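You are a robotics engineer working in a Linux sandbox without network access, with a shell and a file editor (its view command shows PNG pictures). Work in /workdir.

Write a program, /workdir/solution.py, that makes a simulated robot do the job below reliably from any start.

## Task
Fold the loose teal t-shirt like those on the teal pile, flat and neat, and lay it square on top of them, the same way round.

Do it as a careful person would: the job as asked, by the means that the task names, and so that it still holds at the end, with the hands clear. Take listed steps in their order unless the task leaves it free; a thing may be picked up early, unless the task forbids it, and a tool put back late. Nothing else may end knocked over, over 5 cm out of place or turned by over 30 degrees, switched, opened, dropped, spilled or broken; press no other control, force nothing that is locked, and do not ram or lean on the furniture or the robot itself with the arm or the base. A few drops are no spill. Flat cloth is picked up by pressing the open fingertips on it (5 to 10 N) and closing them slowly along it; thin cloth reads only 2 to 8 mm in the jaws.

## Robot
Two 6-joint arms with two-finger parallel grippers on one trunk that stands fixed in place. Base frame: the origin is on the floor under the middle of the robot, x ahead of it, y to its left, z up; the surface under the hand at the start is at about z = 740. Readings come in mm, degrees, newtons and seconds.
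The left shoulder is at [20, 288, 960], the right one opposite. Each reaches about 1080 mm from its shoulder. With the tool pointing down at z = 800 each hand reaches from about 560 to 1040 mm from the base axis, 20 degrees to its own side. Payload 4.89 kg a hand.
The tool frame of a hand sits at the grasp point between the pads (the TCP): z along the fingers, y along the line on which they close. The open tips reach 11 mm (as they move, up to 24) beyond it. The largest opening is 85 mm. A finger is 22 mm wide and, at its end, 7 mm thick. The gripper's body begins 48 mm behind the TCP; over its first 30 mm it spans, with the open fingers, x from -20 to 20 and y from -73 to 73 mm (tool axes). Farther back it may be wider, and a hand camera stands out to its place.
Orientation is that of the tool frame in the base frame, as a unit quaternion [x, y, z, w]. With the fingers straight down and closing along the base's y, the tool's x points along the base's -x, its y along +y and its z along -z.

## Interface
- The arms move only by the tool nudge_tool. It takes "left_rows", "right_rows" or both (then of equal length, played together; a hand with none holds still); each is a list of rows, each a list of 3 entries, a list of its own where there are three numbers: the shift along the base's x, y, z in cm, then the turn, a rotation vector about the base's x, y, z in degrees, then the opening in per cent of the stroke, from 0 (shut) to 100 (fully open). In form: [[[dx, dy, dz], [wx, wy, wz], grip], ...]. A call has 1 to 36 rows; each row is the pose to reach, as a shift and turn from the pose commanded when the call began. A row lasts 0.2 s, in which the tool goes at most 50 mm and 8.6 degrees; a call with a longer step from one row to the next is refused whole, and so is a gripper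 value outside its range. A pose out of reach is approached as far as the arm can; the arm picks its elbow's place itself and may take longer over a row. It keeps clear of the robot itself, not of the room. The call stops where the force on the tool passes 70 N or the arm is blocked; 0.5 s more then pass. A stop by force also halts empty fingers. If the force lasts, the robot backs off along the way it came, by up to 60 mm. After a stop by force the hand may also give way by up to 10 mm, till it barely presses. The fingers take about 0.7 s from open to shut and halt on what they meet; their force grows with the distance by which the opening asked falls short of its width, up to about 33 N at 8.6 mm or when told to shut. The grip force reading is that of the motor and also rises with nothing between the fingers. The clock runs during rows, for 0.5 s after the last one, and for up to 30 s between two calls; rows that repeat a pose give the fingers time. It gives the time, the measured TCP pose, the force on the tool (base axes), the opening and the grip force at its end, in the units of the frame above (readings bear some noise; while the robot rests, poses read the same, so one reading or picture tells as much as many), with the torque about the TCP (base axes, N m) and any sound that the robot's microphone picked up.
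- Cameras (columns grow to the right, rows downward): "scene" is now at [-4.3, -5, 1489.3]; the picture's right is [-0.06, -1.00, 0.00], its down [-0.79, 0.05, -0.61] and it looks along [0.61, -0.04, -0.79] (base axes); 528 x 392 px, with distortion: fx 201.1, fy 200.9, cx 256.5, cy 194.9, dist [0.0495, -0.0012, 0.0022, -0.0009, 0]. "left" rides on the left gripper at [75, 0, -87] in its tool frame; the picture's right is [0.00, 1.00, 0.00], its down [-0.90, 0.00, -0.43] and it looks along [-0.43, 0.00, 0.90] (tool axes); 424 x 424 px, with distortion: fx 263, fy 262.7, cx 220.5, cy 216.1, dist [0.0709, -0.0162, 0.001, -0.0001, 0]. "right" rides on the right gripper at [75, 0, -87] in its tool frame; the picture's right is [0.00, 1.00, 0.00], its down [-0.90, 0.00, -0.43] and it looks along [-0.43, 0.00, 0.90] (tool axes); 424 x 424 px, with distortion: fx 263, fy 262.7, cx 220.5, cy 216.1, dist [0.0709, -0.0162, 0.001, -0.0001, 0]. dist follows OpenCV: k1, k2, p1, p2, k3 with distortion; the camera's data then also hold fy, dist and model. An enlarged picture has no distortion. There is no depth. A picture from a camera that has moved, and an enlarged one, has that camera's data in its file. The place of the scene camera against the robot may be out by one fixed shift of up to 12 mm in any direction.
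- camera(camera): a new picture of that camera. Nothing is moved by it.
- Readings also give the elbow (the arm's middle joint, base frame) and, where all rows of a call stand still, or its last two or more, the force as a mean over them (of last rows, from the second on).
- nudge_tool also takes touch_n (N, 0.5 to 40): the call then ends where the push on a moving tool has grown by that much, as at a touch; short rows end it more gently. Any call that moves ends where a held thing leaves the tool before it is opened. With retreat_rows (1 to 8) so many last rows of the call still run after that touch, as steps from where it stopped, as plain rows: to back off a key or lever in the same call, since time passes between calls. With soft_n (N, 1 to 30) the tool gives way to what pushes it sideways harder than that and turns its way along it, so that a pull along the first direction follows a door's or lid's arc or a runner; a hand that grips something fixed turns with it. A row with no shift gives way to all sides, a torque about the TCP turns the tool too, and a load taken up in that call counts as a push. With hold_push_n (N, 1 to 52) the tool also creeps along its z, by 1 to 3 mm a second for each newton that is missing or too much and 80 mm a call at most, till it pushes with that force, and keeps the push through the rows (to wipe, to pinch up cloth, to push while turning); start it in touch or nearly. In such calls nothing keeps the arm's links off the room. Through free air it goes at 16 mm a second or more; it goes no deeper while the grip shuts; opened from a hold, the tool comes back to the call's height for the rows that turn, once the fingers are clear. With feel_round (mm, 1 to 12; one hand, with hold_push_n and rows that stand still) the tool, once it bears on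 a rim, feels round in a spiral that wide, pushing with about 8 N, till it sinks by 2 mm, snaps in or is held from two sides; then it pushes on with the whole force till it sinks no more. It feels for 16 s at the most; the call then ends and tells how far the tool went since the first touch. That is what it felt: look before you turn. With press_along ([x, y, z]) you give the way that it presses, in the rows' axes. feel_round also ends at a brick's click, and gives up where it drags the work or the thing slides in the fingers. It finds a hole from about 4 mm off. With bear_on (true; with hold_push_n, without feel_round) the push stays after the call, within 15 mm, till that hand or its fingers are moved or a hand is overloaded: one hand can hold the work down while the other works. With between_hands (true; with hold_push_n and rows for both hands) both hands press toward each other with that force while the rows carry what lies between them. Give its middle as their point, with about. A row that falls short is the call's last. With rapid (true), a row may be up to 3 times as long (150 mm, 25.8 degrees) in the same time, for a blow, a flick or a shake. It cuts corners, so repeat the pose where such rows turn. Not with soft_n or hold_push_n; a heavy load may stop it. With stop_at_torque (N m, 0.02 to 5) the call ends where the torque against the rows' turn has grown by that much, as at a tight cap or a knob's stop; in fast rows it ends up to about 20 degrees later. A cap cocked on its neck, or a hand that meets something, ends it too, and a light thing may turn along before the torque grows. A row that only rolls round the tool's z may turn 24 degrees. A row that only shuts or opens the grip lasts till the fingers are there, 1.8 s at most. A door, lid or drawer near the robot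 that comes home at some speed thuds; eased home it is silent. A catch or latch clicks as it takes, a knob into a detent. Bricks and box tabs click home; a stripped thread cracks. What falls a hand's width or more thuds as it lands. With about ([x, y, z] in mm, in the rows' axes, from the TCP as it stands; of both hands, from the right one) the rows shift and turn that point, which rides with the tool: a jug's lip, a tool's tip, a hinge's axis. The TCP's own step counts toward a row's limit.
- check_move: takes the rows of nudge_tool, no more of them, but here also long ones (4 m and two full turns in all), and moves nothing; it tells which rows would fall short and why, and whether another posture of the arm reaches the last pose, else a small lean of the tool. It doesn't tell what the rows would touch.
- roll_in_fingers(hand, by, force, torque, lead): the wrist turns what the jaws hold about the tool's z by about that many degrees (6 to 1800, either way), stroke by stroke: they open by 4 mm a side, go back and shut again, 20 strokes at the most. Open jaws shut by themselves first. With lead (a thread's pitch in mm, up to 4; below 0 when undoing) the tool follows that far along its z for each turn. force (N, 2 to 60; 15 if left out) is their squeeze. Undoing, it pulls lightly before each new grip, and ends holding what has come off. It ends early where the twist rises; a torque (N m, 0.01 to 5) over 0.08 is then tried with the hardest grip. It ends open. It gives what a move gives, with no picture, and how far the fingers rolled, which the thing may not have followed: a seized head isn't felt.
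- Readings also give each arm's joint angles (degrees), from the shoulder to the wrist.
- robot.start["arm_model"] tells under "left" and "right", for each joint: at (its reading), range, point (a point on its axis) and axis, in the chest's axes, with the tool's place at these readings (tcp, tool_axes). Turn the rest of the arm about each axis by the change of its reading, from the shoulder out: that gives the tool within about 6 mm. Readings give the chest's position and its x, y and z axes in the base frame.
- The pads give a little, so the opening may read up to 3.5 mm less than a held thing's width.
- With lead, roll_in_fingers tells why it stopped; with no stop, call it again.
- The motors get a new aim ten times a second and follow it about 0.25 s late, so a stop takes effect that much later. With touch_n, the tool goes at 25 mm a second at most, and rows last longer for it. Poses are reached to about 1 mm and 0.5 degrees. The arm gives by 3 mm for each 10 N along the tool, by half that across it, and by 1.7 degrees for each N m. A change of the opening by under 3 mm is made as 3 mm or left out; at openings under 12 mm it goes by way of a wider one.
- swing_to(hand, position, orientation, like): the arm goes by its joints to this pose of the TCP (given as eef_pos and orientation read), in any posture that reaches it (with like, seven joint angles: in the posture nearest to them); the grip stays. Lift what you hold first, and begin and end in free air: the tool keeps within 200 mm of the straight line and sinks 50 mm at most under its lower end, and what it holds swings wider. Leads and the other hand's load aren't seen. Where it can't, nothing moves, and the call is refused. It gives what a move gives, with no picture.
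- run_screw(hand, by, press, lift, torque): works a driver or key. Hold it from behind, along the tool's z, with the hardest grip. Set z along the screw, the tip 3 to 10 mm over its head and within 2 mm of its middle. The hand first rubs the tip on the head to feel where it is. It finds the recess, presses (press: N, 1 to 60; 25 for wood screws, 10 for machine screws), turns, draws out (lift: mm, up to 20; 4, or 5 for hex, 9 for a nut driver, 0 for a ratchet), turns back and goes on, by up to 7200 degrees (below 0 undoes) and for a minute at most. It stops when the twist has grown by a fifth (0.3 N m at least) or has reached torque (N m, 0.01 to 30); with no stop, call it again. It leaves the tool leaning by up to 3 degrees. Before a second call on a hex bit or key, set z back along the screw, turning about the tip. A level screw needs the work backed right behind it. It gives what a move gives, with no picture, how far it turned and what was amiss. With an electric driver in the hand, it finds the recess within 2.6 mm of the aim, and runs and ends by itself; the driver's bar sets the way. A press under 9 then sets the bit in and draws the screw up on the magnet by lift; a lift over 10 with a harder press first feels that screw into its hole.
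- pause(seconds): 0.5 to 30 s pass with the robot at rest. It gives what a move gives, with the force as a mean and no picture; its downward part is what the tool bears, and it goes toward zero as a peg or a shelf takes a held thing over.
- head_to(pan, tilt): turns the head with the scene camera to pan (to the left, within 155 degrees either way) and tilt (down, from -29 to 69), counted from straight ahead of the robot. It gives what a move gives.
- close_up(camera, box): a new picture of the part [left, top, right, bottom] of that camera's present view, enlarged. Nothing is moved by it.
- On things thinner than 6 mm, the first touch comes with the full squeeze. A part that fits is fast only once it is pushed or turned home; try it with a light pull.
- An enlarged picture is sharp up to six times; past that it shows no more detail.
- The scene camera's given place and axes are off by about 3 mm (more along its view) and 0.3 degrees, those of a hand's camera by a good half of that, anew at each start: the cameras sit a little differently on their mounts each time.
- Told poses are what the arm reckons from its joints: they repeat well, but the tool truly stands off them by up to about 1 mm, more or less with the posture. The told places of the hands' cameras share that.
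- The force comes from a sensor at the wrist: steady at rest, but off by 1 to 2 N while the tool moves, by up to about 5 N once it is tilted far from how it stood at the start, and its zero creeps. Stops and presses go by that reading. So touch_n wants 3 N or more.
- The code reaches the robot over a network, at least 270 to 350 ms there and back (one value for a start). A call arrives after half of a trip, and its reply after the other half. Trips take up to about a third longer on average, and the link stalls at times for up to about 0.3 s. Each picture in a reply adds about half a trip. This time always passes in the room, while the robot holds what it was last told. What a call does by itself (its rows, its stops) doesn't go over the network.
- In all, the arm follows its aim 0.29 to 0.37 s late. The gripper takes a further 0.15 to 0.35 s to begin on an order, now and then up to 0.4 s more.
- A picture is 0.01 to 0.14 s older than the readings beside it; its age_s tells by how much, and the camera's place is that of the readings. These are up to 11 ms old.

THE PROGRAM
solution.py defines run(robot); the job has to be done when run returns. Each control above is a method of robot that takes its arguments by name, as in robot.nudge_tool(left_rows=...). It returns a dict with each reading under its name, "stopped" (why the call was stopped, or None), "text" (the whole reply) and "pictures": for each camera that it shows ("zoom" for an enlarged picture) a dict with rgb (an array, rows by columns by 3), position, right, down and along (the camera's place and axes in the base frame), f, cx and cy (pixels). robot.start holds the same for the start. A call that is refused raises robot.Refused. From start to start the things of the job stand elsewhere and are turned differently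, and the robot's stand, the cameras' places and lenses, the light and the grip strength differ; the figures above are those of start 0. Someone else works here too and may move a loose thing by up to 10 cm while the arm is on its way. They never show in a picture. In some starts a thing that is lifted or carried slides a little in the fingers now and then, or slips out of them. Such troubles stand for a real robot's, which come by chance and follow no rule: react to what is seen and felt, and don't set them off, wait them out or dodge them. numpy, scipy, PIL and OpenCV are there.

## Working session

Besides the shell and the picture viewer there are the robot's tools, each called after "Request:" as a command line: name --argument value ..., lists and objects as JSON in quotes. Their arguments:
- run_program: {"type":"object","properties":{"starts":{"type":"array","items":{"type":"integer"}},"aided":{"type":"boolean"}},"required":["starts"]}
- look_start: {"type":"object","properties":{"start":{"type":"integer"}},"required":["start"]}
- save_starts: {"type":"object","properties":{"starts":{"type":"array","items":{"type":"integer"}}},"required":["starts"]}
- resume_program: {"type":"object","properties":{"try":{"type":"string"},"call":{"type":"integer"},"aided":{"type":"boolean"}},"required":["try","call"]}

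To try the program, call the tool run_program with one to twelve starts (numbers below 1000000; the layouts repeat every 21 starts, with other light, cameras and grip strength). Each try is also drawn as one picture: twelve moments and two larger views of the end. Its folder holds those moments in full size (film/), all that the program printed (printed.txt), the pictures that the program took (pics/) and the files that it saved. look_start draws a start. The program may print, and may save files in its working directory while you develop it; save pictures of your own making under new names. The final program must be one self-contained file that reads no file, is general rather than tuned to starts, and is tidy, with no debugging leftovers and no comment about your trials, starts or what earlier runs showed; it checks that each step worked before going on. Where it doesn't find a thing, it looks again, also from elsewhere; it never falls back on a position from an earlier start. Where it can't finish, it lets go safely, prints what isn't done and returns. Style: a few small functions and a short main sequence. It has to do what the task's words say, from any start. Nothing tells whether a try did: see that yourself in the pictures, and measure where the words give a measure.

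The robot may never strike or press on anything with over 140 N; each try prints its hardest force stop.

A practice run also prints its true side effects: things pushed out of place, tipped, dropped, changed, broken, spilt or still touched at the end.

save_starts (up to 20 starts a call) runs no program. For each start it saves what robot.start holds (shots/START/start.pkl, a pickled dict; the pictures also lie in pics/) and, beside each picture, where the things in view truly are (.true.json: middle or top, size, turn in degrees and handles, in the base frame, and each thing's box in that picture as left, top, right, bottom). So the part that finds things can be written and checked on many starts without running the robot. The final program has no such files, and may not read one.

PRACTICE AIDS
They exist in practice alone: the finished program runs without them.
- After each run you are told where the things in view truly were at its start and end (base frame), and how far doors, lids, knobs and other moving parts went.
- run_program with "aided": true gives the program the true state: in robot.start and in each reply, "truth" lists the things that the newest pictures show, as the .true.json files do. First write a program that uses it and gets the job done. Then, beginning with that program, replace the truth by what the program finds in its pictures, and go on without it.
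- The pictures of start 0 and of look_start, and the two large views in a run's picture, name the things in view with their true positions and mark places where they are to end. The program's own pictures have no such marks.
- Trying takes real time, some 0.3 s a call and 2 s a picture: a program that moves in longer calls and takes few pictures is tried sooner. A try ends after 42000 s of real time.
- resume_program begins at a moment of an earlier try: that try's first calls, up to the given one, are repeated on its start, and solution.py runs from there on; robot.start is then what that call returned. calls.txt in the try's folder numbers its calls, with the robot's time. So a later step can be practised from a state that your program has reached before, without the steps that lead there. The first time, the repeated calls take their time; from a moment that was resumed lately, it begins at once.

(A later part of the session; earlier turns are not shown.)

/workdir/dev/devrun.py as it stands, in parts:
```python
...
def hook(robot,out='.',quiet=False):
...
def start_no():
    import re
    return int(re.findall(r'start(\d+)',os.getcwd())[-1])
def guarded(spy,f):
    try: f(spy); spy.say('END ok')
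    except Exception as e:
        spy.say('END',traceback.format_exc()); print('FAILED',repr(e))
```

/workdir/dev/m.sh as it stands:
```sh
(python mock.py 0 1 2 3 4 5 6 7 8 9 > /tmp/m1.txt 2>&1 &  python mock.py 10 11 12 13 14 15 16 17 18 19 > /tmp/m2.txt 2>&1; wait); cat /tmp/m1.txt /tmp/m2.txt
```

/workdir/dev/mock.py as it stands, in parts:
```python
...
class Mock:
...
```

```bash
cd /workdir/dev && sed -n 900,1400p core.py
```

```text
        if pinch(rig, plan_pinch(rig, {hem_hand: place}, yaw=frame.angle, opening=48)):
            return True
    return False


def lay_out(rig, hem_hand):
    """Lay the shirt, held at both ends of a fold line, toward the robot with that side folded on top; gives its frame."""
    side, front = SIDE[hem_hand], front_line(rig)
    span = np.linalg.norm(grip_point(rig.poses["left"]) - grip_point(rig.poses["right"]))
    hands_at = partial(side_poses, rig, hem_hand, span + 12)
    hang_by_side(rig, hands_at(min(front + HANG - 12, 1020, rig.table.far - 50), HANG))
    rig.move(raised(rig.poses, -25), hands_at(front + 20, 45, 25), hands_at(front, 34, 25), speed=200)
    frame = Frame(np.array([front + FOLD - 25, free_middle(rig) - side * LENGTH / 2]), side * (90 - bearing(HEM_HOLD - SHOULDER_HOLD)))
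    trace("laid", frame, span, rig=rig, truth=True)
    return frame


# ---------------------------------------------------------------- folding

def look_at_shirt(rig, frame):
    """Let the shirt go and look at both its ends."""
    ends = sorted((frame.world([along, 0]) + [25, 0] for along in (140, LENGTH - 140)), key=lambda p: -p[1])
    return shirt_plan(rig, look(rig, dict(zip(SIDE, ends)), first=[let_go(rig, SIDE)]), 5)


def pinch_places(rig, places, least=EMPTY, **wishes):
    """Pinch a place with each hand, pressing harder if they catch too little; tell whether both hold cloth."""
    poses = plan_pinch(rig, places, **wishes)
    return pinch(rig, poses, least=least) or pinch(rig, poses, press=10)


def ends_of_line(plan, frame, across):
    """Where the cloth begins and ends along a line of a frame."""
    along, aside = frame.local(plan.places(plan.cloth)).T
    along = along[abs(aside - across) < 6]
    if not len(along):
        raise Trouble("the shirt does not lie as expected")
    return np.array([along.min(), along.max()])


def sides_at(plan, frame, along):
    """Where the cloth begins and ends across a frame."""
    return ends_of_line(plan, Frame(frame.origin, frame.angle + 90), -along)


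def by_side(places):
    """Two places, each given to the hand on its side."""
    return dict(zip(SIDE, sorted(places, key=lambda place: -place[1])))


def lay_again(rig, plan, frame):
    """Lift the shirt by both ends of its far fold line and lay it out on its other face; gives its frame."""
    far = np.sign(frame.axes[1, 0])
    top, bottom = far * SHOULDER_HOLD[1], far * HEM_HOLD[1]
    points = (ends_of_line(plan, frame, top)[0] + 15, top), (ends_of_line(plan, frame, bottom)[1] - 19, bottom)
    if pinch_places(rig, by_side(frame.world(points)), yaw=frame.angle, opening=48):
        return lay_out(rig, "left" if far < 0 else "right")
    return frame


def turn_over(rig, line, arch, short, drop, height, drag=0, stretch=0):
    """Carry the pinched cloth over a fold line, whose frame points to the hands; on a slip, lay it back and tell so.

    The hands rise by a share (arch) of their distance from the line, stop short of their mirror image and drop to a
    height over the table. First they drag the whole shirt toward them and stretch the cloth between them, if asked.
    """
    starts, pulled, peaks, ends = dict(rig.poses), {}, {}, {}
    grips = {hand: line.local(grip_point(start)[:2]) for hand, start in starts.items()}
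    apart = {hand: np.sign(grips[hand] - grips[OTHER[hand]])[1] * stretch / 2 for hand in SIDE}
    landings = {hand: line.world([short + drag - out, across + apart[hand]]) for hand, (out, across) in grips.items()}
    for hand in sorted(SIDE, key=lambda h: -np.linalg.norm(landings[h] - shoulder(h)[:2])):
        pull, out = pose([drag, apart[hand]] @ line.axes, 0), grips[hand][0]
        start = starts[hand] + pull
        wanted = pose(landings[hand], TABLE_Z + height, 30 * unit(line.angle), mirrored(start[5], line))
        ends[hand] = rig.fitted(hand, wanted, ends.get(OTHER[hand]), GRIP_DEPTH)
        pulled[hand] = start - 0.2 * pull
        peaks[hand] = start + (ends[hand] - start) * out / (2 * out - short) + pose((0, 0), arch * out)
    try:
        rig.move(raised(starts, 12), raised(pulled, 20 + drag / 2), peaks, raised(ends, drop), ends, speed=170)
    except Slip:
        rig.holding.clear()
        halfway = {hand: (starts[hand] + rig.poses[hand]) / 2 for hand in SIDE}
        rig.move(raised(halfway, np.linalg.norm((halfway["left"] - starts["left"])[:2]) / 2), raised(starts, 6), speed=170)
        return False
    trace("flap", shoot=["scene"], rig=rig, truth=True)
    return True


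def half_width(along):
    """How far the side folds lie from the middle line: less at the shoulders, which spread when the shirt is carried."""
    return FOLD + 0.03 * (along - CROSS_FOLD)


def fit_sides(plan, frame, both):
    """The frame of a shirt that has its near side, or both sides, folded in, and the area (cm2) amiss."""
    far, fold = np.sign(frame.axes[1, 0]), half_width(OUTLINE[:, 0])
    outline = np.c_[OUTLINE[:, 0], far * np.clip(OUTLINE[:, 1], -fold, fold if both else None)]
    edge = plan.edge()
    frame = plan.fit(outline, frame, edge=edge if both else edge[far * frame.local(edge)[:, 1] > -90])
    misfit = plan.misfit(frame.world(outline), 20)
    trace("both sides" if both else "one side", frame, misfit, plan=plan, outline=frame.world(outline), truth=True)
    return frame, misfit


def fold_far_side(rig, plan, frame):
    """Fold the far side in, making up for most of what the near fold is off."""
    far = np.sign(frame.axes[1, 0])
    edge = frame.local(plan.edge()) * [1, far]
    cuff, corner = edge[(edge @ unit(92)).argmax()], edge[(edge @ unit(45)).argmax()]
    places = by_side(frame.world(np.array([cuff + [0, -24], corner + [-14, -16]]) * [1, far]))
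    alongs = np.linspace(100, LENGTH - 60, 8)
    lacking = half_width(alongs) + [(far * sides_at(plan, frame, along)).min() for along in alongs]
    slope, across = np.polyfit(alongs, half_width(alongs) + np.clip(0.8 * lacking, -12, 12) + 2, 1)
    trace("near edge", lacking.round(), across, np.degrees(slope))
    line = Frame(frame.world([0, far * across]), frame.angle + far * (90 + np.degrees(slope)))
    if pinch_places(rig, places, yaw=frame.angle, opening=40, slack=90, over=line):
        turn_over(rig, line, arch=0.55, short=14, drop=15, height=25)


def fold_in_half(rig, plan, frame):
    """Carry the strip's right end over to the left; gives the fold's frame, pointing to the open end, or None."""
    # The bend takes up some of the upper half, so that half is made the longer for it.
    collar_right = frame.axes[0, 1] > 0
    line = Frame(frame.world([CROSS_FOLD + (22 if collar_right else -22), 0]), frame.angle + 180 * collar_right)
    trace("strip", np.array([sides_at(plan, frame, a) for a in range(80, 700, 100)]).T.round().tolist())
    end = np.mean([ends_of_line(plan, line, across)[1] for across in (-105, 105)]) - 22
    corners = line.world([[end, across] for across in sides_at(plan, line, end - 30) + [30, -30]])
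    places = min((dict(zip(SIDE, order)) for order in (corners, corners[::-1])),
                 key=lambda places: max(np.linalg.norm(p - way * line.axes[0] - shoulder(hand)[:2])
                                        for hand, p in places.items() for way in (0, 2 * end - 100)))
    drag = max(0, line.origin[1] + end - min(rig.table.left + 50, 550))
    trace("half", line, end, drag)
    held = pinch_places(rig, places, 2.5, yaw=line.angle + 90, opening=54, surface=TABLE_Z + 4, slack=90,
                        toe=-6 * line.axes[0], over=line)
    if held and turn_over(rig, line, arch=0.8, short=75, drop=30, height=32, drag=drag, stretch=10):
        return Frame(line.world([drag, 0]), line.angle + 180)
    return None


def fold_up(rig, frame):
    """Look at the laid-out shirt and make the fold that is due, till it is a packet.

    Gives the last fold's frame and the bearing in which the print will face when the packet hangs by that fold.
    """
    for _ in range(7):
        plan = look_at_shirt(rig, frame)
        strip, amiss = fit_sides(plan, frame, both=True)
        if amiss < 35:
            frame, fold = strip, fold_in_half(rig, plan, strip)
            if fold:
                return fold, wrap(frame.angle)
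            continue
        frame, amiss = fit_sides(plan, frame, both=False)
        face_up = area((plan.spots("orange", 0.42) | plan.spots("cream")) & plan.cloth) > 4
        if amiss > (120 if face_up else 55):
            break
        if face_up:
            frame = lay_again(rig, plan, frame)
        else:
            fold_far_side(rig, plan, frame)
    raise Trouble("the shirt would not lie flat")


# ---------------------------------------------------------------- stacking

def pile_in_sight(rig, sight):
    """The pile's frame, told by its outline or, once the shirt lies on it, by that shirt's print; or None."""
    if not rig.pile_under_shirt:
        return find_pile(Plan([sight], rig.table, PILE_Z), rig.pile)
    shirt = print_near(Plan([sight], rig.table, STACK_Z), rig.pile, 160)
    trace("under", shirt, shirt and shirt.moved(*rig.pile_under_shirt))
    return shirt and shirt.moved(*rig.pile_under_shirt)


def look_at_pile(rig, first):
    """Look for the pile near where it should be and note its place; tell whether it was seen."""
    for shift in ([-20, 0], [-80, 50], [40, 50]):
        rig.move(*first, {**parked("left"), "right": viewpoint("right", rig.pile.origin + shift)}, slack=80)
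        seen, first = pile_in_sight(rig, rig.picture("right")), []
        if seen:
            rig.pile = seen
            return True
    return False


def push_path(table, pile, axis, shift):
    """The right hand's poses for sliding the pile along one of its axes with the open fingers, or None.

    The tool leans back only as far as the reach asks, and never so far that its camera would bear on the pile.
    """
    way = pile.angle + 90 * axis + 180 * (shift < 0)
    face, travel, tilts = pile.origin - unit(way) * PILE_SIZE[axis] / 2, abs(shift), range(8, -33, -4)

    def poses(stops, tilt, yaw):
        size = 11 * abs(unit(tilt)).sum()
        path = np.array([pose(face + unit(way) * (along - size), TABLE_Z + size + height, tilt * unit(way), yaw, STROKE)
                         for along, height in stops])
        return [{"right": p} for p in path] if allowed("right", path, table).all() else None

    leaving = (travel, 5), (travel - 30, 20), (travel - 30, 120)
    for gap, tilt, yaw in product((34, 18), tilts, sorted((wrap(way), wrap(way + 180)), key=abs)):
        path = poses(((-gap, 120), (-gap, 50), (-gap, 5), *leaving), tilt, yaw)
        if path:
            return path[:3] + next(filter(None, (poses(leaving, eased, yaw) for eased in tilts)))
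    return None


def push_toward(table, pile, goal, axis):
    """The path of a push along an axis toward a goal, if one is due and can be made, and where it leaves the pile."""
    pile = Frame(pile.origin, goal.angle)
    shift = pile.local(goal.origin)[axis]
    if axis == 0:
        shift = max(shift, table.near + 90 - pile.origin[0])
    path = abs(shift) > 20 and push_path(table, pile, axis, shift)
    return path, pile.moved(shift * np.eye(2)[axis]) if path else pile


def can_slide(table, pile, goal):
    for axis in (0, 1, 0):
        pile = push_toward(table, pile, goal, axis)[1]
    return distance(pile, goal) < 20


def slide_pile(rig, goal):
    """Slide the pile to a goal, along one of its axes at a time, looking at it after each push."""
    for axis in (0, 1, 0, 1):
        path, pushed = push_toward(rig.table, rig.pile, goal, axis)
        if path:
            trace("push", axis, pushed.local(pushed.origin * 2 - rig.pile.origin)[axis])
            rig.move({**path[0], **parked("left")}, path[1])
            rig.feel(path[2], 12)
            beside = rig.poses["right"][2] < path[2]["right"][2] + 12
            if beside:
                rig.move(path[3], speed=110)
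                rig.pile = pushed
            look_at_pile(rig, path[4:] if beside else path[:1])
    if distance(rig.pile, goal) > 35:
        raise Trouble("the pile could not be slid into place")


def fold_holds(rig, frame, z, span, tilts=None, twists=None):
    """Poses that hold the fold with its middle at a frame's origin and the print facing along the frame."""
    poses = {}
    for hand, side in SIDE.items():
        xy = frame.world([0, side * span / 2])
        heading = bearing(xy - shoulder(hand)[:2]) + 12 * side
        yaw = np.clip(frame.angle + (twists[hand] if twists else -90 * side), heading - 160, heading + 160)
        lean = -side * (tilts[hand] if tilts else 0) * frame.axes[1]
        poses[hand] = rig.fitted(hand, pose(xy, z, lean, yaw), poses.get(OTHER[hand]), GRIP_DEPTH)
    return poses


def laying_frames(pile, offset=(0, 0), swing=0):
    """Where the fold is held as the collar touches the pile, and where it is let go."""
    return pile.moved([190, swing - offset[1] / 2 - 7]), pile.moved([HOLD_DEPTH - 163 - min(offset[0], 10) / 2, 0])


def can_lay(rig, pile, span, spare):
    """Whether both hands, a span apart, reach the whole pile with some length to spare."""
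    further = Frame(pile.origin + [0.75 * spare, -spare], pile.angle)
    try:
        for frame, z in zip(laying_frames(further), (CARRY_Z, RELEASE_Z)):
            fold_holds(rig, frame, z, span)
    except Trouble:
        return False
    return True


def working_place(rig, fold):
    """The nearest place at which both hands reach the whole pile and from which it can be slid back.

    The pile may overhang the table's front edge a little and keeps a gap from the packet; tighter if nothing else is left.
    """
    shifts = sorted(product((0, *range(30, 361, 15)), (0, *range(30, 421, 15))), key=lambda s: sum(s) + 70 * np.count_nonzero(s))
    for (overhang, gap), (nearer, left) in product(((30, 45), (60, 35), (100, 25)), shifts):
        goal = rig.pile.moved([-nearer, left])
        outline = goal.world(FOLDED)
        if (outline[:, 0].min() > rig.table.near - overhang and (not left or fold.local(outline)[:, 0].max() < -gap)
                and can_lay(rig, goal, WIDE_HOLD, 20) and can_slide(rig.table, rig.pile, goal) and can_slide(rig.table, goal, rig.pile)):
            return goal
    raise Trouble("the pile is out of both hands' reach")


def bring_pile_near(rig, fold):
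    """Let the packet go, note where the pile belongs and, if need be, slide it into both hands' reach."""
    if not look_at_pile(rig, [let_go(rig, SIDE)]):
        raise Trouble("the pile is not in sight")
    rig.home = rig.home or rig.pile
    slide_pile(rig, working_place(rig, fold))


def return_pile(rig):
    if rig.home:
        slide_pile(rig, rig.home)


def look_at_packet(rig, fold):
    """Look at the folded shirt and make sure that it is neat; gives what is seen and the fold's frame."""
    plan = shirt_plan(rig, look(rig, {"left": fold.world([100, 0])}, 1150, [parked("right")]), 10)
    outline, edge = box(0, 320, 2 * FOLD + 16), plan.edge()
    fold = plan.fit(outline, fold, (60, 40, 25))
    fold = plan.fit(outline, fold, (25, 15, 10, 8), edge[fold.local(edge)[:, 0] < 220])
    trace("packet", fold, plan.misfit(fold.world(outline), 45), plan=plan, outline=fold.world(outline), truth=True)
    if plan.misfit(fold.world(outline), 45) > 40:
        raise Trouble("the shirt did not fold neatly")
    trace("extent", np.array([ends_of_line(plan, fold, a) for a in (-72, 0, 72)]).T.round().tolist(),
          np.array([sides_at(plan, fold, a) for a in (30, 130, 230)]).T.round().tolist())
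    return plan, fold


def inward_tilts(poses, frame):
    """How far each tool that holds the fold leans toward its middle."""
    return {hand: -side * poses[hand][3:5] @ frame.axes[1] for hand, side in SIDE.items()}


def take_packet(rig, fold, facing):
    """Pinch the packet's fold, leaning the tools as they will lean over the pile; gives how far its print is off."""
    # A narrow hold keeps the side flaps shut while the packet hangs, but asks more reach of the left arm.
    span = NARROW_HOLD if can_lay(rig, rig.pile, NARROW_HOLD, 6) else WIDE_HOLD
    trace("hold", span)
    needed = inward_tilts(fold_holds(rig, laying_frames(rig.pile)[0], CARRY_Z, span), rig.pile)
    tilts = {hand: np.clip(tilt, 0, 36) for hand, tilt in needed.items()}
    yaws = {hand: facing - 90 * side for hand, side in SIDE.items()}
    for _ in range(2):
        plan, fold = look_at_packet(rig, fold)
        middle = np.mean([sides_at(plan, fold, along) for along in (40, 80)])
        places = [fold.world([ends_of_line(plan, fold, across)[0] + HOLD_DEPTH, across])
                  for across in (middle - span / 2, middle + span / 2)]
        places.sort(key=lambda place: -place @ unit(facing + 90))
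        if pinch_places(rig, dict(zip(SIDE, places)), 3.0, yaw=yaws, tilt=tilts, opening=2 * HOLD_DEPTH + 24,
                        surface=TABLE_Z + 7, slack=20, flips=(0,), toe=6 * fold.axes[0]):
            due = fold.moved([188, middle])
            seen = print_near(Plan(plan.sights, rig.table, TABLE_Z + 30), due, 45) or due
            trace("print", due.local(seen.origin), wrap(seen.angle - due.angle))
            return due.local(seen.origin)
    raise Trouble("the folded shirt could not be pinched")


def pile_has_moved(rig):
    """Look past the hanging shirt at the pile's print and note it if someone has moved the pile."""
    seen = print_near(Plan([rig.picture("right")], rig.table, PILE_Z), rig.pile, 130)
    trace("over", seen and (rig.pile.local(seen.origin), wrap(seen.angle - rig.pile.angle)), shoot=["scene"], rig=rig, truth=True)
    if not seen or distance(seen, rig.pile) < 25:
        return False
    rig.home = Frame(rig.home.origin + seen.origin - rig.pile.origin, seen.angle)
    rig.pile = seen
    return True


def lay_on_pile(rig, facing, offset):
    """Lift the shirt by its pinched fold, bring it over the pile's collar end and lay it down toward the robot."""
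    points = np.array([grip_point(rig.poses[hand])[:2] for hand in SIDE])
    start, span = Frame(points.mean(0), facing), np.linalg.norm(points[0] - points[1]) + 3
    tilts, twists = inward_tilts(rig.poses, start), {hand: rig.poses[hand][5] - facing for hand in SIDE}

    def between(first, last, share, z):
        frame = Frame(*(a + (b - a) * share for a, b in zip(first, last)))
        return fold_holds(rig, frame, z, span, tilts, twists)

    # Where the left tool has to lean further than it did as it pinched, the hanging shirt swings to the right.
    further = inward_tilts(between(*laying_frames(rig.pile), 0, CARRY_Z), rig.pile)["left"] - tilts["left"]
    swing = 0.6 * np.clip(further, 0, 26)
    trace("swing", further, tilts)
    top, end = laying_frames(rig.pile, offset, swing)
    rig.carried = True
    rig.move(raised(rig.poses, 30), *[between(start, top, share, CARRY_Z) for share in np.linspace(0, 1, 6)], speed=190, rest=3)
    if pile_has_moved(rig):
        top, end = laying_frames(rig.pile, offset, swing)
        rig.move(between(top, end, 0, CARRY_Z), speed=120, rest=3)
    descent = (0, CARRY_Z - 35), (0.5, (CARRY_Z + RELEASE_Z) / 2 - 12), (1, RELEASE_Z)
    rig.move(*[between(top, end, share, z) for share, z in descent], speed=160)
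    trace("down", truth=True)


def check_stack(rig):
    """Let the shirt go and make sure that it lies smooth and square on the pile, print up, with nothing sticking out."""
    pile = rig.pile
    sights = look(rig, {"right": pile.origin - [20, 0]}, first=[let_go(rig, SIDE), parked("left")])
    top, rim = Plan(sights, rig.table, STACK_Z), Plan(sights, rig.table, PILE_Z + 4)
    shirt, cloth = print_near(top, pile, 45), pile.local(rim.places(largest(rim.cloth)))
    trace("stacked", [(pile.local(p.origin), wrap(p.angle - pile.angle)) for p in find_prints(top)], cloth.min(0), cloth.max(0),
          shirt and print_width(top, shirt), plan=rim, outline=pile.world(FOLDED), truth=True, shoot=["scene"], rig=rig)
    rig.pile_under_shirt = shirt and Frame(shirt.local(pile.origin), pile.angle - shirt.angle)
    if not shirt or abs(wrap(shirt.angle - pile.angle)) > 12:
        raise Trouble("the shirt does not lie square on the pile")
    if (abs(cloth) > PILE_SIZE / 2 + 22).any() or (np.ptp(cloth, axis=0) > PILE_SIZE + 25).any():
        raise Trouble("the shirt sticks out over the pile")
    if print_width(top, shirt) < PRINT_WIDTH - 26:
        raise Trouble("the shirt has a pleat")


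# ---------------------------------------------------------------- the job

def put_down(rig):
    """Lower what the hands hold onto the free part of the table, let it go and draw the hands back."""
    held, rig.holding = rig.holding, set()
    if held:
        x, y = front_line(rig) + 250, min(free_middle(rig), rig.table.left - 170)
        over = {hand: pose((x, y + 130 * SIDE[hand] * (len(held) - 1)), 1200) for hand in held}
        with suppress(Trouble, rig.robot.Refused):
            rig.move(lifted(rig, SIDE, 1000), {**parked(*SIDE), **over}, raised(over, -380))
    rig.move(let_go(rig, SIDE, STROKE))
    rig.move(lifted(rig, SIDE, 950), parked(*SIDE))


def open_out(rig):
    """Pick the shirt up and lay it out, going on from one hand whenever the other loses it; gives its frame."""
    pick_up(rig)
    for _ in range(4):
        if len(rig.holding) == 1:
            with suppress(Slip):
                hem_hand, depth = hold_diagonally(rig, *rig.holding)
                if take_shoulder(rig, hem_hand, depth) and take_hem(rig, hem_hand, lay_away(rig, hem_hand)):
                    return lay_out(rig, hem_hand)
    raise Trouble("the shirt could not be spread out")


def fold_and_stack(rig):
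    fold, facing = fold_up(rig, open_out(rig))
    bring_pile_near(rig, fold)
    lay_on_pile(rig, facing, take_packet(rig, fold, facing))
    check_stack(rig)


def succeeds(step, rig):
    try:
        step(rig)
    except (Trouble, rig.robot.Refused) as trouble:
        trace("TROUBLE", trouble)
        print("Trouble:", trouble)
        return False
    return True


def run(robot):
    rig = Rig(robot)
    for _ in range(ATTEMPTS):
        stacked = succeeds(fold_and_stack, rig)
        if not stacked:
            succeeds(put_down, rig)
        returned = succeeds(return_pile, rig)
        if stacked or rig.readings["clock"] > PATIENCE:
            break
    if not stacked:
        print("Not done: the shirt does not lie neatly folded on the pile.")
    if not returned:
        print("Not done: the pile is not back in its place.")
```

```bash
cd /workdir/dev && time (FACES=[0,1] sh m.sh | uniq | cut -c1-220 | head -80); nproc
```

```text
0 0 161 (28, 'turn_over')
0 1 184 (24, 'look_at_pile')
1 0 push 0 -75 [-8.  1.] push 1 255 [1. 8.] push 0 75 [ 8. -1.] push 1 -255 [-1. -8.] 217 (25, 'turn_over')
1 1 push 0 -75 [-8.  1.] push 1 255 [1. 8.] push 0 75 [ 8. -1.] push 1 -255 [-1. -8.] 241 (25, 'fold_in_half')
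2 0 160 (37, 'fold_in_half') r:look_at_shirt(body) l:hang_by_side(body) l:lay_away(toy y117 x441 z986)
2 1 181 (25, 'bring_pile_near') r:turn_over(body) l:take_shoulder(body) l:look_at_shirt(body)
3 0 160 (26, 'fold_in_half') l:hang_by_side(body) r:look_at_shirt(body) l:look_at_shirt(body)
3 1 184 (26, 'bring_pile_near') r:turn_over(body)
4 0 162 (26, 'check_stack') l:lay_away(toy y115 x432 z969)
4 1 186 (19, 'turn_over') l:lay_away(toy y112 x485 z972) l:hang_by_side(toy y110 x485 z1012)
5 0 push 1 150 [ -2. -24.] push 1 -150 [-1. -8.] 192 (25, 'fold_in_half') r:turn_over(body)
5 1 push 1 150 [ -2. -24.] push 1 -150 [-1. -8.] 213 (26, 'fold_in_half')
6 0 161 (28, 'check_stack')
6 1 184 (25, 'look_at_pile')
7 0 161 (29, 'bring_pile_near') l:lay_away(toy y115 x428 z973)
7 1 183 (26, 'turn_over') r:turn_over(body) r:look_at_pile(body)
8 0 push 1 165 [  7. -27.] push 1 -165 [ 2. -8.] 191 (27, 'fold_in_half')
8 1 push 1 165 [  7. -27.] push 1 -165 [ 2. -8.] 216 (23, 'turn_over')
9 0 push 0 -165 [24. -2.] push 1 150 [1. 8.] push 0 165 [ 8. -1.] push 1 -150 [-1. -8.] 219 (31, 'fold_in_half') l:lay_away(toy y113 x441 z896)
9 1 push 0 -165 [24. -2.] push 1 150 [1. 8.] push 0 165 [ 8. -1.] push 1 -150 [-1. -8.] 239 (17, 'lay_on_pile')
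10 0 push 1 255 [  2. -12.] push 1 -255 [ 1. -8.] 192 (25, 'turn_over')
10 1 push 1 255 [  2. -12.] push 1 -255 [ 1. -8.] 216 (19, 'fold_in_half') l:fold_in_half(body)
11 0 push 1 90 [ 2. -8.] push 1 -90 [ 2. -8.] 189 (25, 'fold_in_half')
11 1 push 1 90 [ 2. -8.] push 1 -90 [ 2. -8.] 212 (26, 'fold_in_half')
12 0 164 (25, 'turn_over') l:lay_away(toy y114 x422 z994)
12 1 185 (24, 'look_at_pile') l:lay_away(toy y117 x480 z967) l:hang_by_side(toy y114 x480 z1006)
13 0 push 1 45 [  3. -16.] push 1 -45 [ 1. -8.] 189 (26, 'look_at_pile')
13 1 push 1 45 [  3. -16.] push 1 -45 [ 1. -8.] 212 (22, 'look_at_pile')
14 0 push 0 -255 [31. -8.] push 1 330 [2. 8.] push 0 255 [ 8. -2.] push 1 -330 [-1. -4.] 224 (26, 'take_packet')
14 1 push 0 -262 [31. -8.] push 1 270 [2. 8.] push 0 -38 [-8.  2.] push 0 300 [-4.  1.] push 1 -270 [-2. -8.] 257 (38, 'bring_pile_near')
15 0 push 1 30 [-1. -4.] push 1 -30 [-2. -8.] 186 (27, 'fold_in_half') l:hang_by_side(body) r:look_at_shirt(body) l:lay_away(toy y111 x410 z1001)
15 1 push 1 30 [-1. -4.] push 1 -30 [-2. -8.] 209 (25, 'turn_over') r:turn_over(body)
16 0 push 1 90 [  7. -27.] push 1 -90 [ 2. -8.] 189 (26, 'look_at_pile')
16 1 push 1 90 [  7. -27.] push 1 -90 [ 2. -8.] 211 (23, 'turn_over')
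17 0 push 1 225 [-1.  4.] push 1 -225 [ 2. -8.] 197 (20, 'take_tip') l:lay_on_pile(body) l:lay_away(toy y111 x381 z993) l:turn_over(toy y130 x418 z977)
17 1 push 1 225 [-1.  4.] push 1 -225 [ 2. -8.] 219 (20, 'take_tip')
18 0 159 (29, 'fold_in_half') l:hang_by_side(body)
18 1 182 (25, 'look_at_pile')
19 0 159 (31, 'fold_in_half') l:hang_by_side(body)
19 1 184 (28, 'bring_pile_near') r:turn_over(body)
2
real	1m14.693s
user	2m12.138s
sys	0m2.107s
```

```bash
cd /workdir/dev && cat probe.py devrun.py variants.py | head -220
```

```text
import core,devrun,numpy as np
from core import *
def pull(spy):
    rig=Rig(spy); rig.pile=Frame(np.array([785.,-702]),-13.9); look_at_pile(rig,[]); home=rig.pile
    path,pushed=push_toward(rig.table,rig.pile,rig.pile.moved([-255,330]),0); spy.say([p['right'].round().tolist() for p in path],pushed)
    rig.move({**path[0],**parked('left')},path[1]); rig.feel(path[2],12)
    spy.say('pull'); a,b=path[2]['right'],path[3]['right']
    for t in (.15,.3,.5,.75,1): rig.move({'right':a+(b-a)*t},speed=110)
    rig.pile=pushed; look_at_pile(rig,path[4:])
    for t in spy.truth: spy.say(t['name'],t.get('centre'),t.get('yaw'))
    slide_pile(rig,home)
def reach(spy):
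    rig=Rig(spy); rig.move({'right':pose((640,-660),1150,opening=85),'left':pose((520,0),1050,opening=85)}); now=rig.poses['left']
    def check(p):
        P=np.array([pose(p[:2]+[100,50],p[2]+70,p[3:5],p[5]),p+[40,0,0,0,0,0,0],p]); turns=(rotation(P)*rotation(now).inv()).as_rotvec(degrees=True)
        r=spy.check_move(left_rows=[[((q[:3]-now[:3])/10).tolist(),t.tolist(),70.] for q,t in zip(P,turns)])
        _,m,rad=arm_shape('left',P[-1:]); g=np.hypot(m[0,:,0]+30,m[0,:,1])-rad-110; i=g.argmin()
        spy.say(p[:6].round().astype(int).tolist(),'trunk gap',round(g[i]),'sphere',i,m[0,i].round(),'|',r['text'].replace('\n',' ')[:150])
    for y,z in ((-135,768),(-250,768),(-380,768),(-135,900),(-135,1000),(-20,768)):
        for x in (400,370,340,310,280,250): check(pose((x,y),z,(30,0),-3,64))
    rig.move({'left':pose((400,-135),800,(30,6),-3,64)}) if 0 else 0
    rig.move(parked('left'),{'right':pose((600,-420),1150,(-75,45),-35,85)}); rig.picture('right')
def go(spy): {371:pull,374:reach}[devrun.start_no()](spy)
"""dev hooks around core"""
import os, time, pickle, traceback, numpy as np, cv2
import core
np.set_printoptions(precision=1, suppress=True, linewidth=200, legacy='1.25')
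class Spy:
    def __init__(s,robot):
        s._r=robot; s.cap=9999; s.start=robot.start; s.Refused=robot.Refused; s.n=0; s.truth=robot.start.get('truth'); s.clock=robot.start.get('clock',0); s.t0=time.time()
    def __getattr__(s,name):
        f=getattr(s._r,name)
        def call(**k):
            if s.clock>s.cap: raise SystemError('time cap')
            r=f(**k); s.n+=1
            if 'truth' in r: s.truth=r['truth']
            s.clock=r.get('clock',s.clock)
            return r
        return call
def draw(plan,marks=(),outline=None):
    im=sum(cv2.remap(np.float32(s.picture['rgb']),*core.project(s.picture,plan.points),1)*(w==plan.weights.max(0))[...,None] for s,w in zip(plan.sights,plan.weights))
    im=np.uint8(np.clip(im*1.25,0,255)); im[~plan.cloth&~plan.bare]//=2
    im=cv2.resize(im,None,fx=2,fy=2); px=lambda p:np.int32(np.round((np.asarray(p)-plan.corner)[...,::-1]/core.CELL*2+.5))
    for p in px(plan.edge())[::2]: im[p[1],p[0]]=(0,255,0)
    if outline is not None: cv2.polylines(im,[px(outline)],True,(255,0,0),1)
    for m,c in zip(marks,[(255,255,0),(255,0,255),(255,255,255),(0,255,255)]*3): cv2.circle(im,tuple(px(m)),3,c,-1)
    return im[::-1,::-1,::-1]
def fmt(x):
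    if isinstance(x,core.Frame): return f'Frame({np.round(x.origin)},{x.angle:.1f})'
    if isinstance(x,(float,np.floating)): return f'{x:.2f}'
    return str(x)
def hook(robot,out='.',quiet=False):
    spy=Spy(robot); log=open(f'{out}/log.txt','w'); 
    def say(*a): print(f'[{spy.n} {spy.clock:.0f}s {time.time()-spy.t0:.0f}]',*a,file=log,flush=True)
    def trace(*what,rig=None,reply=None,plan=None,marks=(),outline=None,truth=False,shoot=(),keep=None):
        if reply is not None:
            extra=[l for l in reply['text'].split('\n') if not l.startswith(('clock','left_','right_','chest','head','left joints','right joints'))]
            say('  .',*[f"{h[0]}{np.round(rig.poses[h][:6]).astype(int).tolist()} w{rig.width(h)} F{reply[h+'_force']}" for h in core.SIDE],*(['!!']+extra if extra else [])); return
        for c in shoot: rig.picture(c)
        say(*map(fmt,what))
        if plan is not None: cv2.imwrite(f"{out}/v{spy.n:03d}_{what[0].replace(' ','_')}.png",draw(plan,marks,outline))
        if truth and spy.truth:
            for t in spy.truth:
                if 'loose' in t['name']: say('    T',{k:(np.array(v).astype(int).tolist() if isinstance(v,list) else v) for k,v in t.items() if k not in('name','box')})
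        if keep: pickle.dump(keep,open(f'{out}/{what[0]}.pkl','wb'))
    core.trace=trace
    if not hasattr(core.Rig,'_pic'): core.Rig._pic=core.Rig.picture
    def picture(self,camera):
        s=core.Rig._pic(self,camera)
        if not quiet: pickle.dump((s.picture,dict(self.poses),self.table,spy.truth),open(f'{out}/s{spy.n:03d}_{camera}.pkl','wb'))
        return s
    core.Rig.picture=picture
    spy.say=say
    return spy
def start_no():
    import re
    return int(re.findall(r'start(\d+)',os.getcwd())[-1])
def guarded(spy,f):
    try: f(spy); spy.say('END ok')
    except Exception as e:
        spy.say('END',traceback.format_exc()); print('FAILED',repr(e))
import core
from core import *
V={0:"after_diagonal",2:"after_diagonal",4:"after_diagonal",6:"after_lay",19:"relay",18:"relay"}
ORIG={n:getattr(core,n) for n in ("check_stack","hold_diagonally","lay_out")}
def pat(rig,along,z):
    legs=[]
    for i,across in enumerate((87,52,-52,-87)):
        poses=pinch_poses(rig.table,"right",rig.pile.world([along,across]),rig.pile.angle,70,PILE_Z+z)
        if not len(poses): continue
        p={"right":poses[0]}
        if not i: rig.move(raised(p,70),p,rest=2); legs+=[raised(p,45)]
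        else: legs+=[raised(p,45),p,p,raised(p,45)]
    rig.move(*legs,speed=170)
    core.trace("pat",along,z,shoot=["scene"],rig=rig,truth=True)
def use(n):
    drill=V.get(n%21,"")
    for k,f in ORIG.items(): setattr(core,k,f)
    done=[]
    def once(name,after):
        def g(rig,*a):
            r=ORIG[name](rig,*a)
            if not done: done.append(1); r=after(rig,r) or r
            return r
        setattr(core,name,g)
    def fail(rig,r=None): raise core.Trouble("drill")
    def check(rig):
        try: ORIG["check_stack"](rig)
        except core.Trouble as t: core.trace("CHECK",t)
        if not drill:
            pat(rig,-158,13 if n%2 else 17); pat(rig,-133,13 if n%2 else 17)
            try: ORIG["check_stack"](rig)
            except core.Trouble as t: core.trace("CHECK",t)
    core.check_stack=check
    def relay(rig,frame):
        plan=look_at_shirt(rig,frame); frame,_=fit_sides(plan,frame,both=False)
        return lay_again(rig,plan,frame)
    if drill=="after_diagonal": once("hold_diagonally",fail)
    if drill=="after_lay": once("lay_out",lambda rig,r:(rig.move(core.let_go(rig,core.SIDE)),fail(rig)))
    if drill=="relay": once("lay_out",relay)
```

```bash
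cd /workdir/dev && (python mc.py 1000 40 same > /tmp/mc1.txt 2>&1 & python mc.py 2000 40 same > /tmp/mc2.txt 2>&1; wait); tail -5 /tmp/mc1.txt /tmp/mc2.txt; python build.py; cp core.py core_v19.py; cp final.py final_v19.py; diff core_v19a.py core.py
```

```text
1311 lines, longest 137
596a597,601
> def mirrored(yaw, line):
>     """The yaw that a pinched ridge of cloth has once it is turned over a fold line."""
>     return yaw - 2 * wrap(yaw - line.angle - 90, 180)
> 
> 
601c606
<     If the cloth is to be carried over a fold line, the wrist must be able to keep its yaw on the other side.
---
>     If the cloth is to be carried over a fold line, the wrist must be able to follow it to the other side.
614c619
<         poses = poses[abs(poses[:, 5] - onward - 12 * SIDE[hand]) < 155]
---
>         poses = poses[abs(mirrored(poses[:, 5], over) - onward - 12 * SIDE[hand]) < 155]
661,663c666,668
< def front_line(table):
<     """The x up to which the shirt is laid toward the robot."""
<     return max(table.near + 22, 340)
---
> def front_line(rig):
>     """The x up to which the shirt is laid toward the robot; far to the right, the left arm needs room to pass the right one."""
>     return max(rig.table.near + 22, 340, 310 - 0.6 * free_middle(rig))
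774c779
<     rig.move(spread_poses(front_line(rig.table) + 490, min(free_middle(rig) / 2, rig.table.left - span / 2), span, 1330))
---
>     rig.move(spread_poses(front_line(rig) + 490, min(free_middle(rig) / 2, rig.table.left - span / 2), span, 1330))
831c836
<     laid = spread_poses(front_line(rig.table) + 10, (y + rig.poses[hand][1]) / 2, hands_apart(rig) - 30, 845, 0)
---
>     laid = spread_poses(front_line(rig) + 10, (y + rig.poses[hand][1]) / 2, hands_apart(rig) - 30, 845, 0)
870c875
<     start = max(front_line(rig.table), 400)
---
>     start = max(front_line(rig), 400)
902c907
<     side, front = SIDE[hem_hand], front_line(rig.table)
---
>     side, front = SIDE[hem_hand], front_line(rig)
967c972,973
<         start, wanted = starts[hand] + pull, pose(landings[hand], TABLE_Z + height, 30 * unit(line.angle), starts[hand][5])
---
>         start = starts[hand] + pull
>         wanted = pose(landings[hand], TABLE_Z + height, 30 * unit(line.angle), mirrored(start[5], line))
1291c1297
<         x, y = front_line(rig.table) + 250, min(free_middle(rig), rig.table.left - 170)
---
>         x, y = front_line(rig) + 250, min(free_middle(rig), rig.table.left - 170)
tail: option used in invalid context -- 5
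```

```bash
cd /workdir/dev && tail -n 5 /tmp/mc1.txt; tail -n 5 /tmp/mc2.txt; cat t24.py; cat mc.py | head -60
```

```text
done same 1000 40
done same 2000 40
"""yaw of the jaws from the fold line in the half fold, and tilts at the packet, by layout (mock)"""
import mock,io,contextlib
from mock import *
t0=core.turn_over
def turn(rig,line,**k):
    out=[]
    for h in SIDE:
        g=line.local(grip_point(rig.poses[h])[:2]); o=line.local(grip_point(rig.poses[OTHER[h]])[:2])
        d=wrap(rig.poses[h][5]-line.angle-90,180)
        out.append(f"{h[0]}{rig.poses[h][:2].round().astype(int).tolist()} d={d*np.sign(g[1]-o[1]):3.0f} lean={rig.poses[h][3:5].round().astype(int).tolist()}")
    r=t0(rig,line,**k)
    if k['arch']>.6: R.append(' '.join(out)+' -> '+str([rig.poses[h][3:6].round().astype(int).tolist() for h in SIDE]))
    return r
core.turn_over=turn
for s in map(int,sys.argv[1:]):
    for face in eval(os.environ.get('FACES','[0]')):
        R=[]; m=Mock(s,face); os.makedirs(f'/tmp/mock/x{s}',exist_ok=True); spy=devrun.hook(m,f'/tmp/mock/x{s}',quiet=True)
        def tr2(*w,plan=None,shoot=(),tr=core.trace,**k):
            if w[0]=='swing': R.append('further %.0f tl %.0f tr %.0f'%(w[1],w[2]['left'],w[2]['right']))
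            if w[0]=='TROUBLE': R.append(str(w[1]))
            tr(*w,**k)
        core.trace=tr2
        with contextlib.redirect_stdout(io.StringIO()): devrun.guarded(spy,core.run)
        print(s,face,' | '.join(R),m.gap,*[b for b in m.bad if '()' not in b and 'toy' not in b],flush=True)
"""mc.py seed0 n mode: planning failures over jittered layouts"""
import sys,io,contextlib,collections,mock
from mock import *
seed0,n,mode=int(sys.argv[1]),int(sys.argv[2]),sys.argv[3]
lay0=core.lay_out; away0=core.lay_away
for seed in range(seed0,seed0+n):
    r=np.random.default_rng(seed); s=seed%20; face=int(r.random()<.25); m=Mock(s,face); m.hem=('left','right')[int(r.random()<.25)]
    J={'same':(8,8,2),'near':(35,45,8),'mix':(35,45,8)}[mode]
    dx,dy=r.uniform(-1,1,2)*J[0]; t=m.table; m.table=Table(t.near+dx,t.far+dx,t.right+dy,t.left+dy)
    m.pile=Frame(m.pile.origin+[dx,dy]+r.uniform(-1,1,2)*J[1],m.pile.angle+r.uniform(-1,1)*J[2])
    if mode=='mix':
        k=r.integers(20); m.pile=Frame(pile_of(k).origin-[table_of(k).near,table_of(k).right]+[m.table.near,m.table.right],pile_of(k).angle)
    m.centre=m.centre+[dx,dy]; m.h1=m.h1+[dx,dy]
    shift=max(0,m.pile.origin[1]+300-m.centre[1]); m.centre=m.centre+[0,shift]; m.h1=m.h1+[0,shift]
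    core.find_table=lambda sight:m.table
    def lay(rig,hand):
        f=lay0(rig,hand); return Frame(f.origin+r.uniform(-1,1,2)*[22,14],f.angle+r.uniform(-3,3))
    core.lay_out=lay; core.ATTEMPTS=1
    os.makedirs(f'/tmp/mc/{seed}',exist_ok=True); spy=devrun.hook(m,f'/tmp/mc/{seed}',quiet=True)
    tr=core.trace; core.trace=lambda *w,plan=None,shoot=(),tr=tr,**k:tr(*w,**k)
    where=[]
    def succeeds(step,rig):
        try: step(rig)
        except Trouble as e:
            import traceback; where.append([f.name for f in traceback.extract_tb(e.__traceback__)][2:]); print('Trouble',e); return False
        return True
    core.succeeds=succeeds
    buf=io.StringIO()
    with contextlib.redirect_stdout(buf): devrun.guarded(spy,core.run)
    o=buf.getvalue()
    if 'Trouble' in o or 'FAILED' in o or m.gap[0]<8:
        print(seed,'L',s,face,m.hem,'table',round(m.table.near),round(m.table.left),'pile',m.pile.origin.round(),round(m.pile.angle),m.gap,where[:1],o[o.find('Trouble'):].split('\n')[0] if 'Trouble' in o else o,flush=True)
print('done',mode,seed0,n)
```

```bash
cd /workdir/dev && cat > hard.py <<'EOF'
import core,devrun
from core import *
V={395:'A',416:'A',437:'B',458:'B',479:'C',500:'C'}
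def go(spy):
    v=V.get(devrun.start_no(),'B'); spy.say('variant',v); spy.cap=345; core.ATTEMPTS=1
    if v in 'AC': core.mirrored=lambda yaw,line: yaw
    if v=='A': core.front_line=lambda rig:max(rig.table.near+22,340)
    core.run(spy)
EOF
cat > ../solution.py <<'EOF'
import sys; sys.path.insert(0,'/workdir/dev'); import devrun, hard
def run(robot): devrun.guarded(devrun.hook(robot), hard.go)
EOF
python - <<'EOF'
import os,io,contextlib,mock,importlib
from mock import *
import hard
m0,f0=core.mirrored,core.front_line
for n in (395,437,479):
    core.mirrored,core.front_line=m0,f0
    devrun.start_no=lambda n=n:n
    m=Mock(17,0); os.makedirs('/tmp/mock/h',exist_ok=True); spy=devrun.hook(m,'/tmp/mock/h',quiet=True)
    tr=core.trace; core.trace=lambda *w,plan=None,shoot=(),tr=tr,**k:tr(*w,**k)
    devrun.guarded(spy,hard.go); print(n,open('/tmp/mock/h/log.txt').read().strip().split('\n')[-1],m.gap)
EOF
```

```text
push 1 225 [-1.  4.] push 1 -225 [ 2. -8.] 395 [72 192s 3] END ok (20, 'take_tip')
push 1 225 [-1.  4.] push 1 -225 [ 2. -8.] 437 [72 193s 3] END ok (20, 'take_tip')
push 1 225 [-1.  4.] push 1 -225 [ 2. -8.] 479 [72 193s 3] END ok (20, 'take_tip')
```

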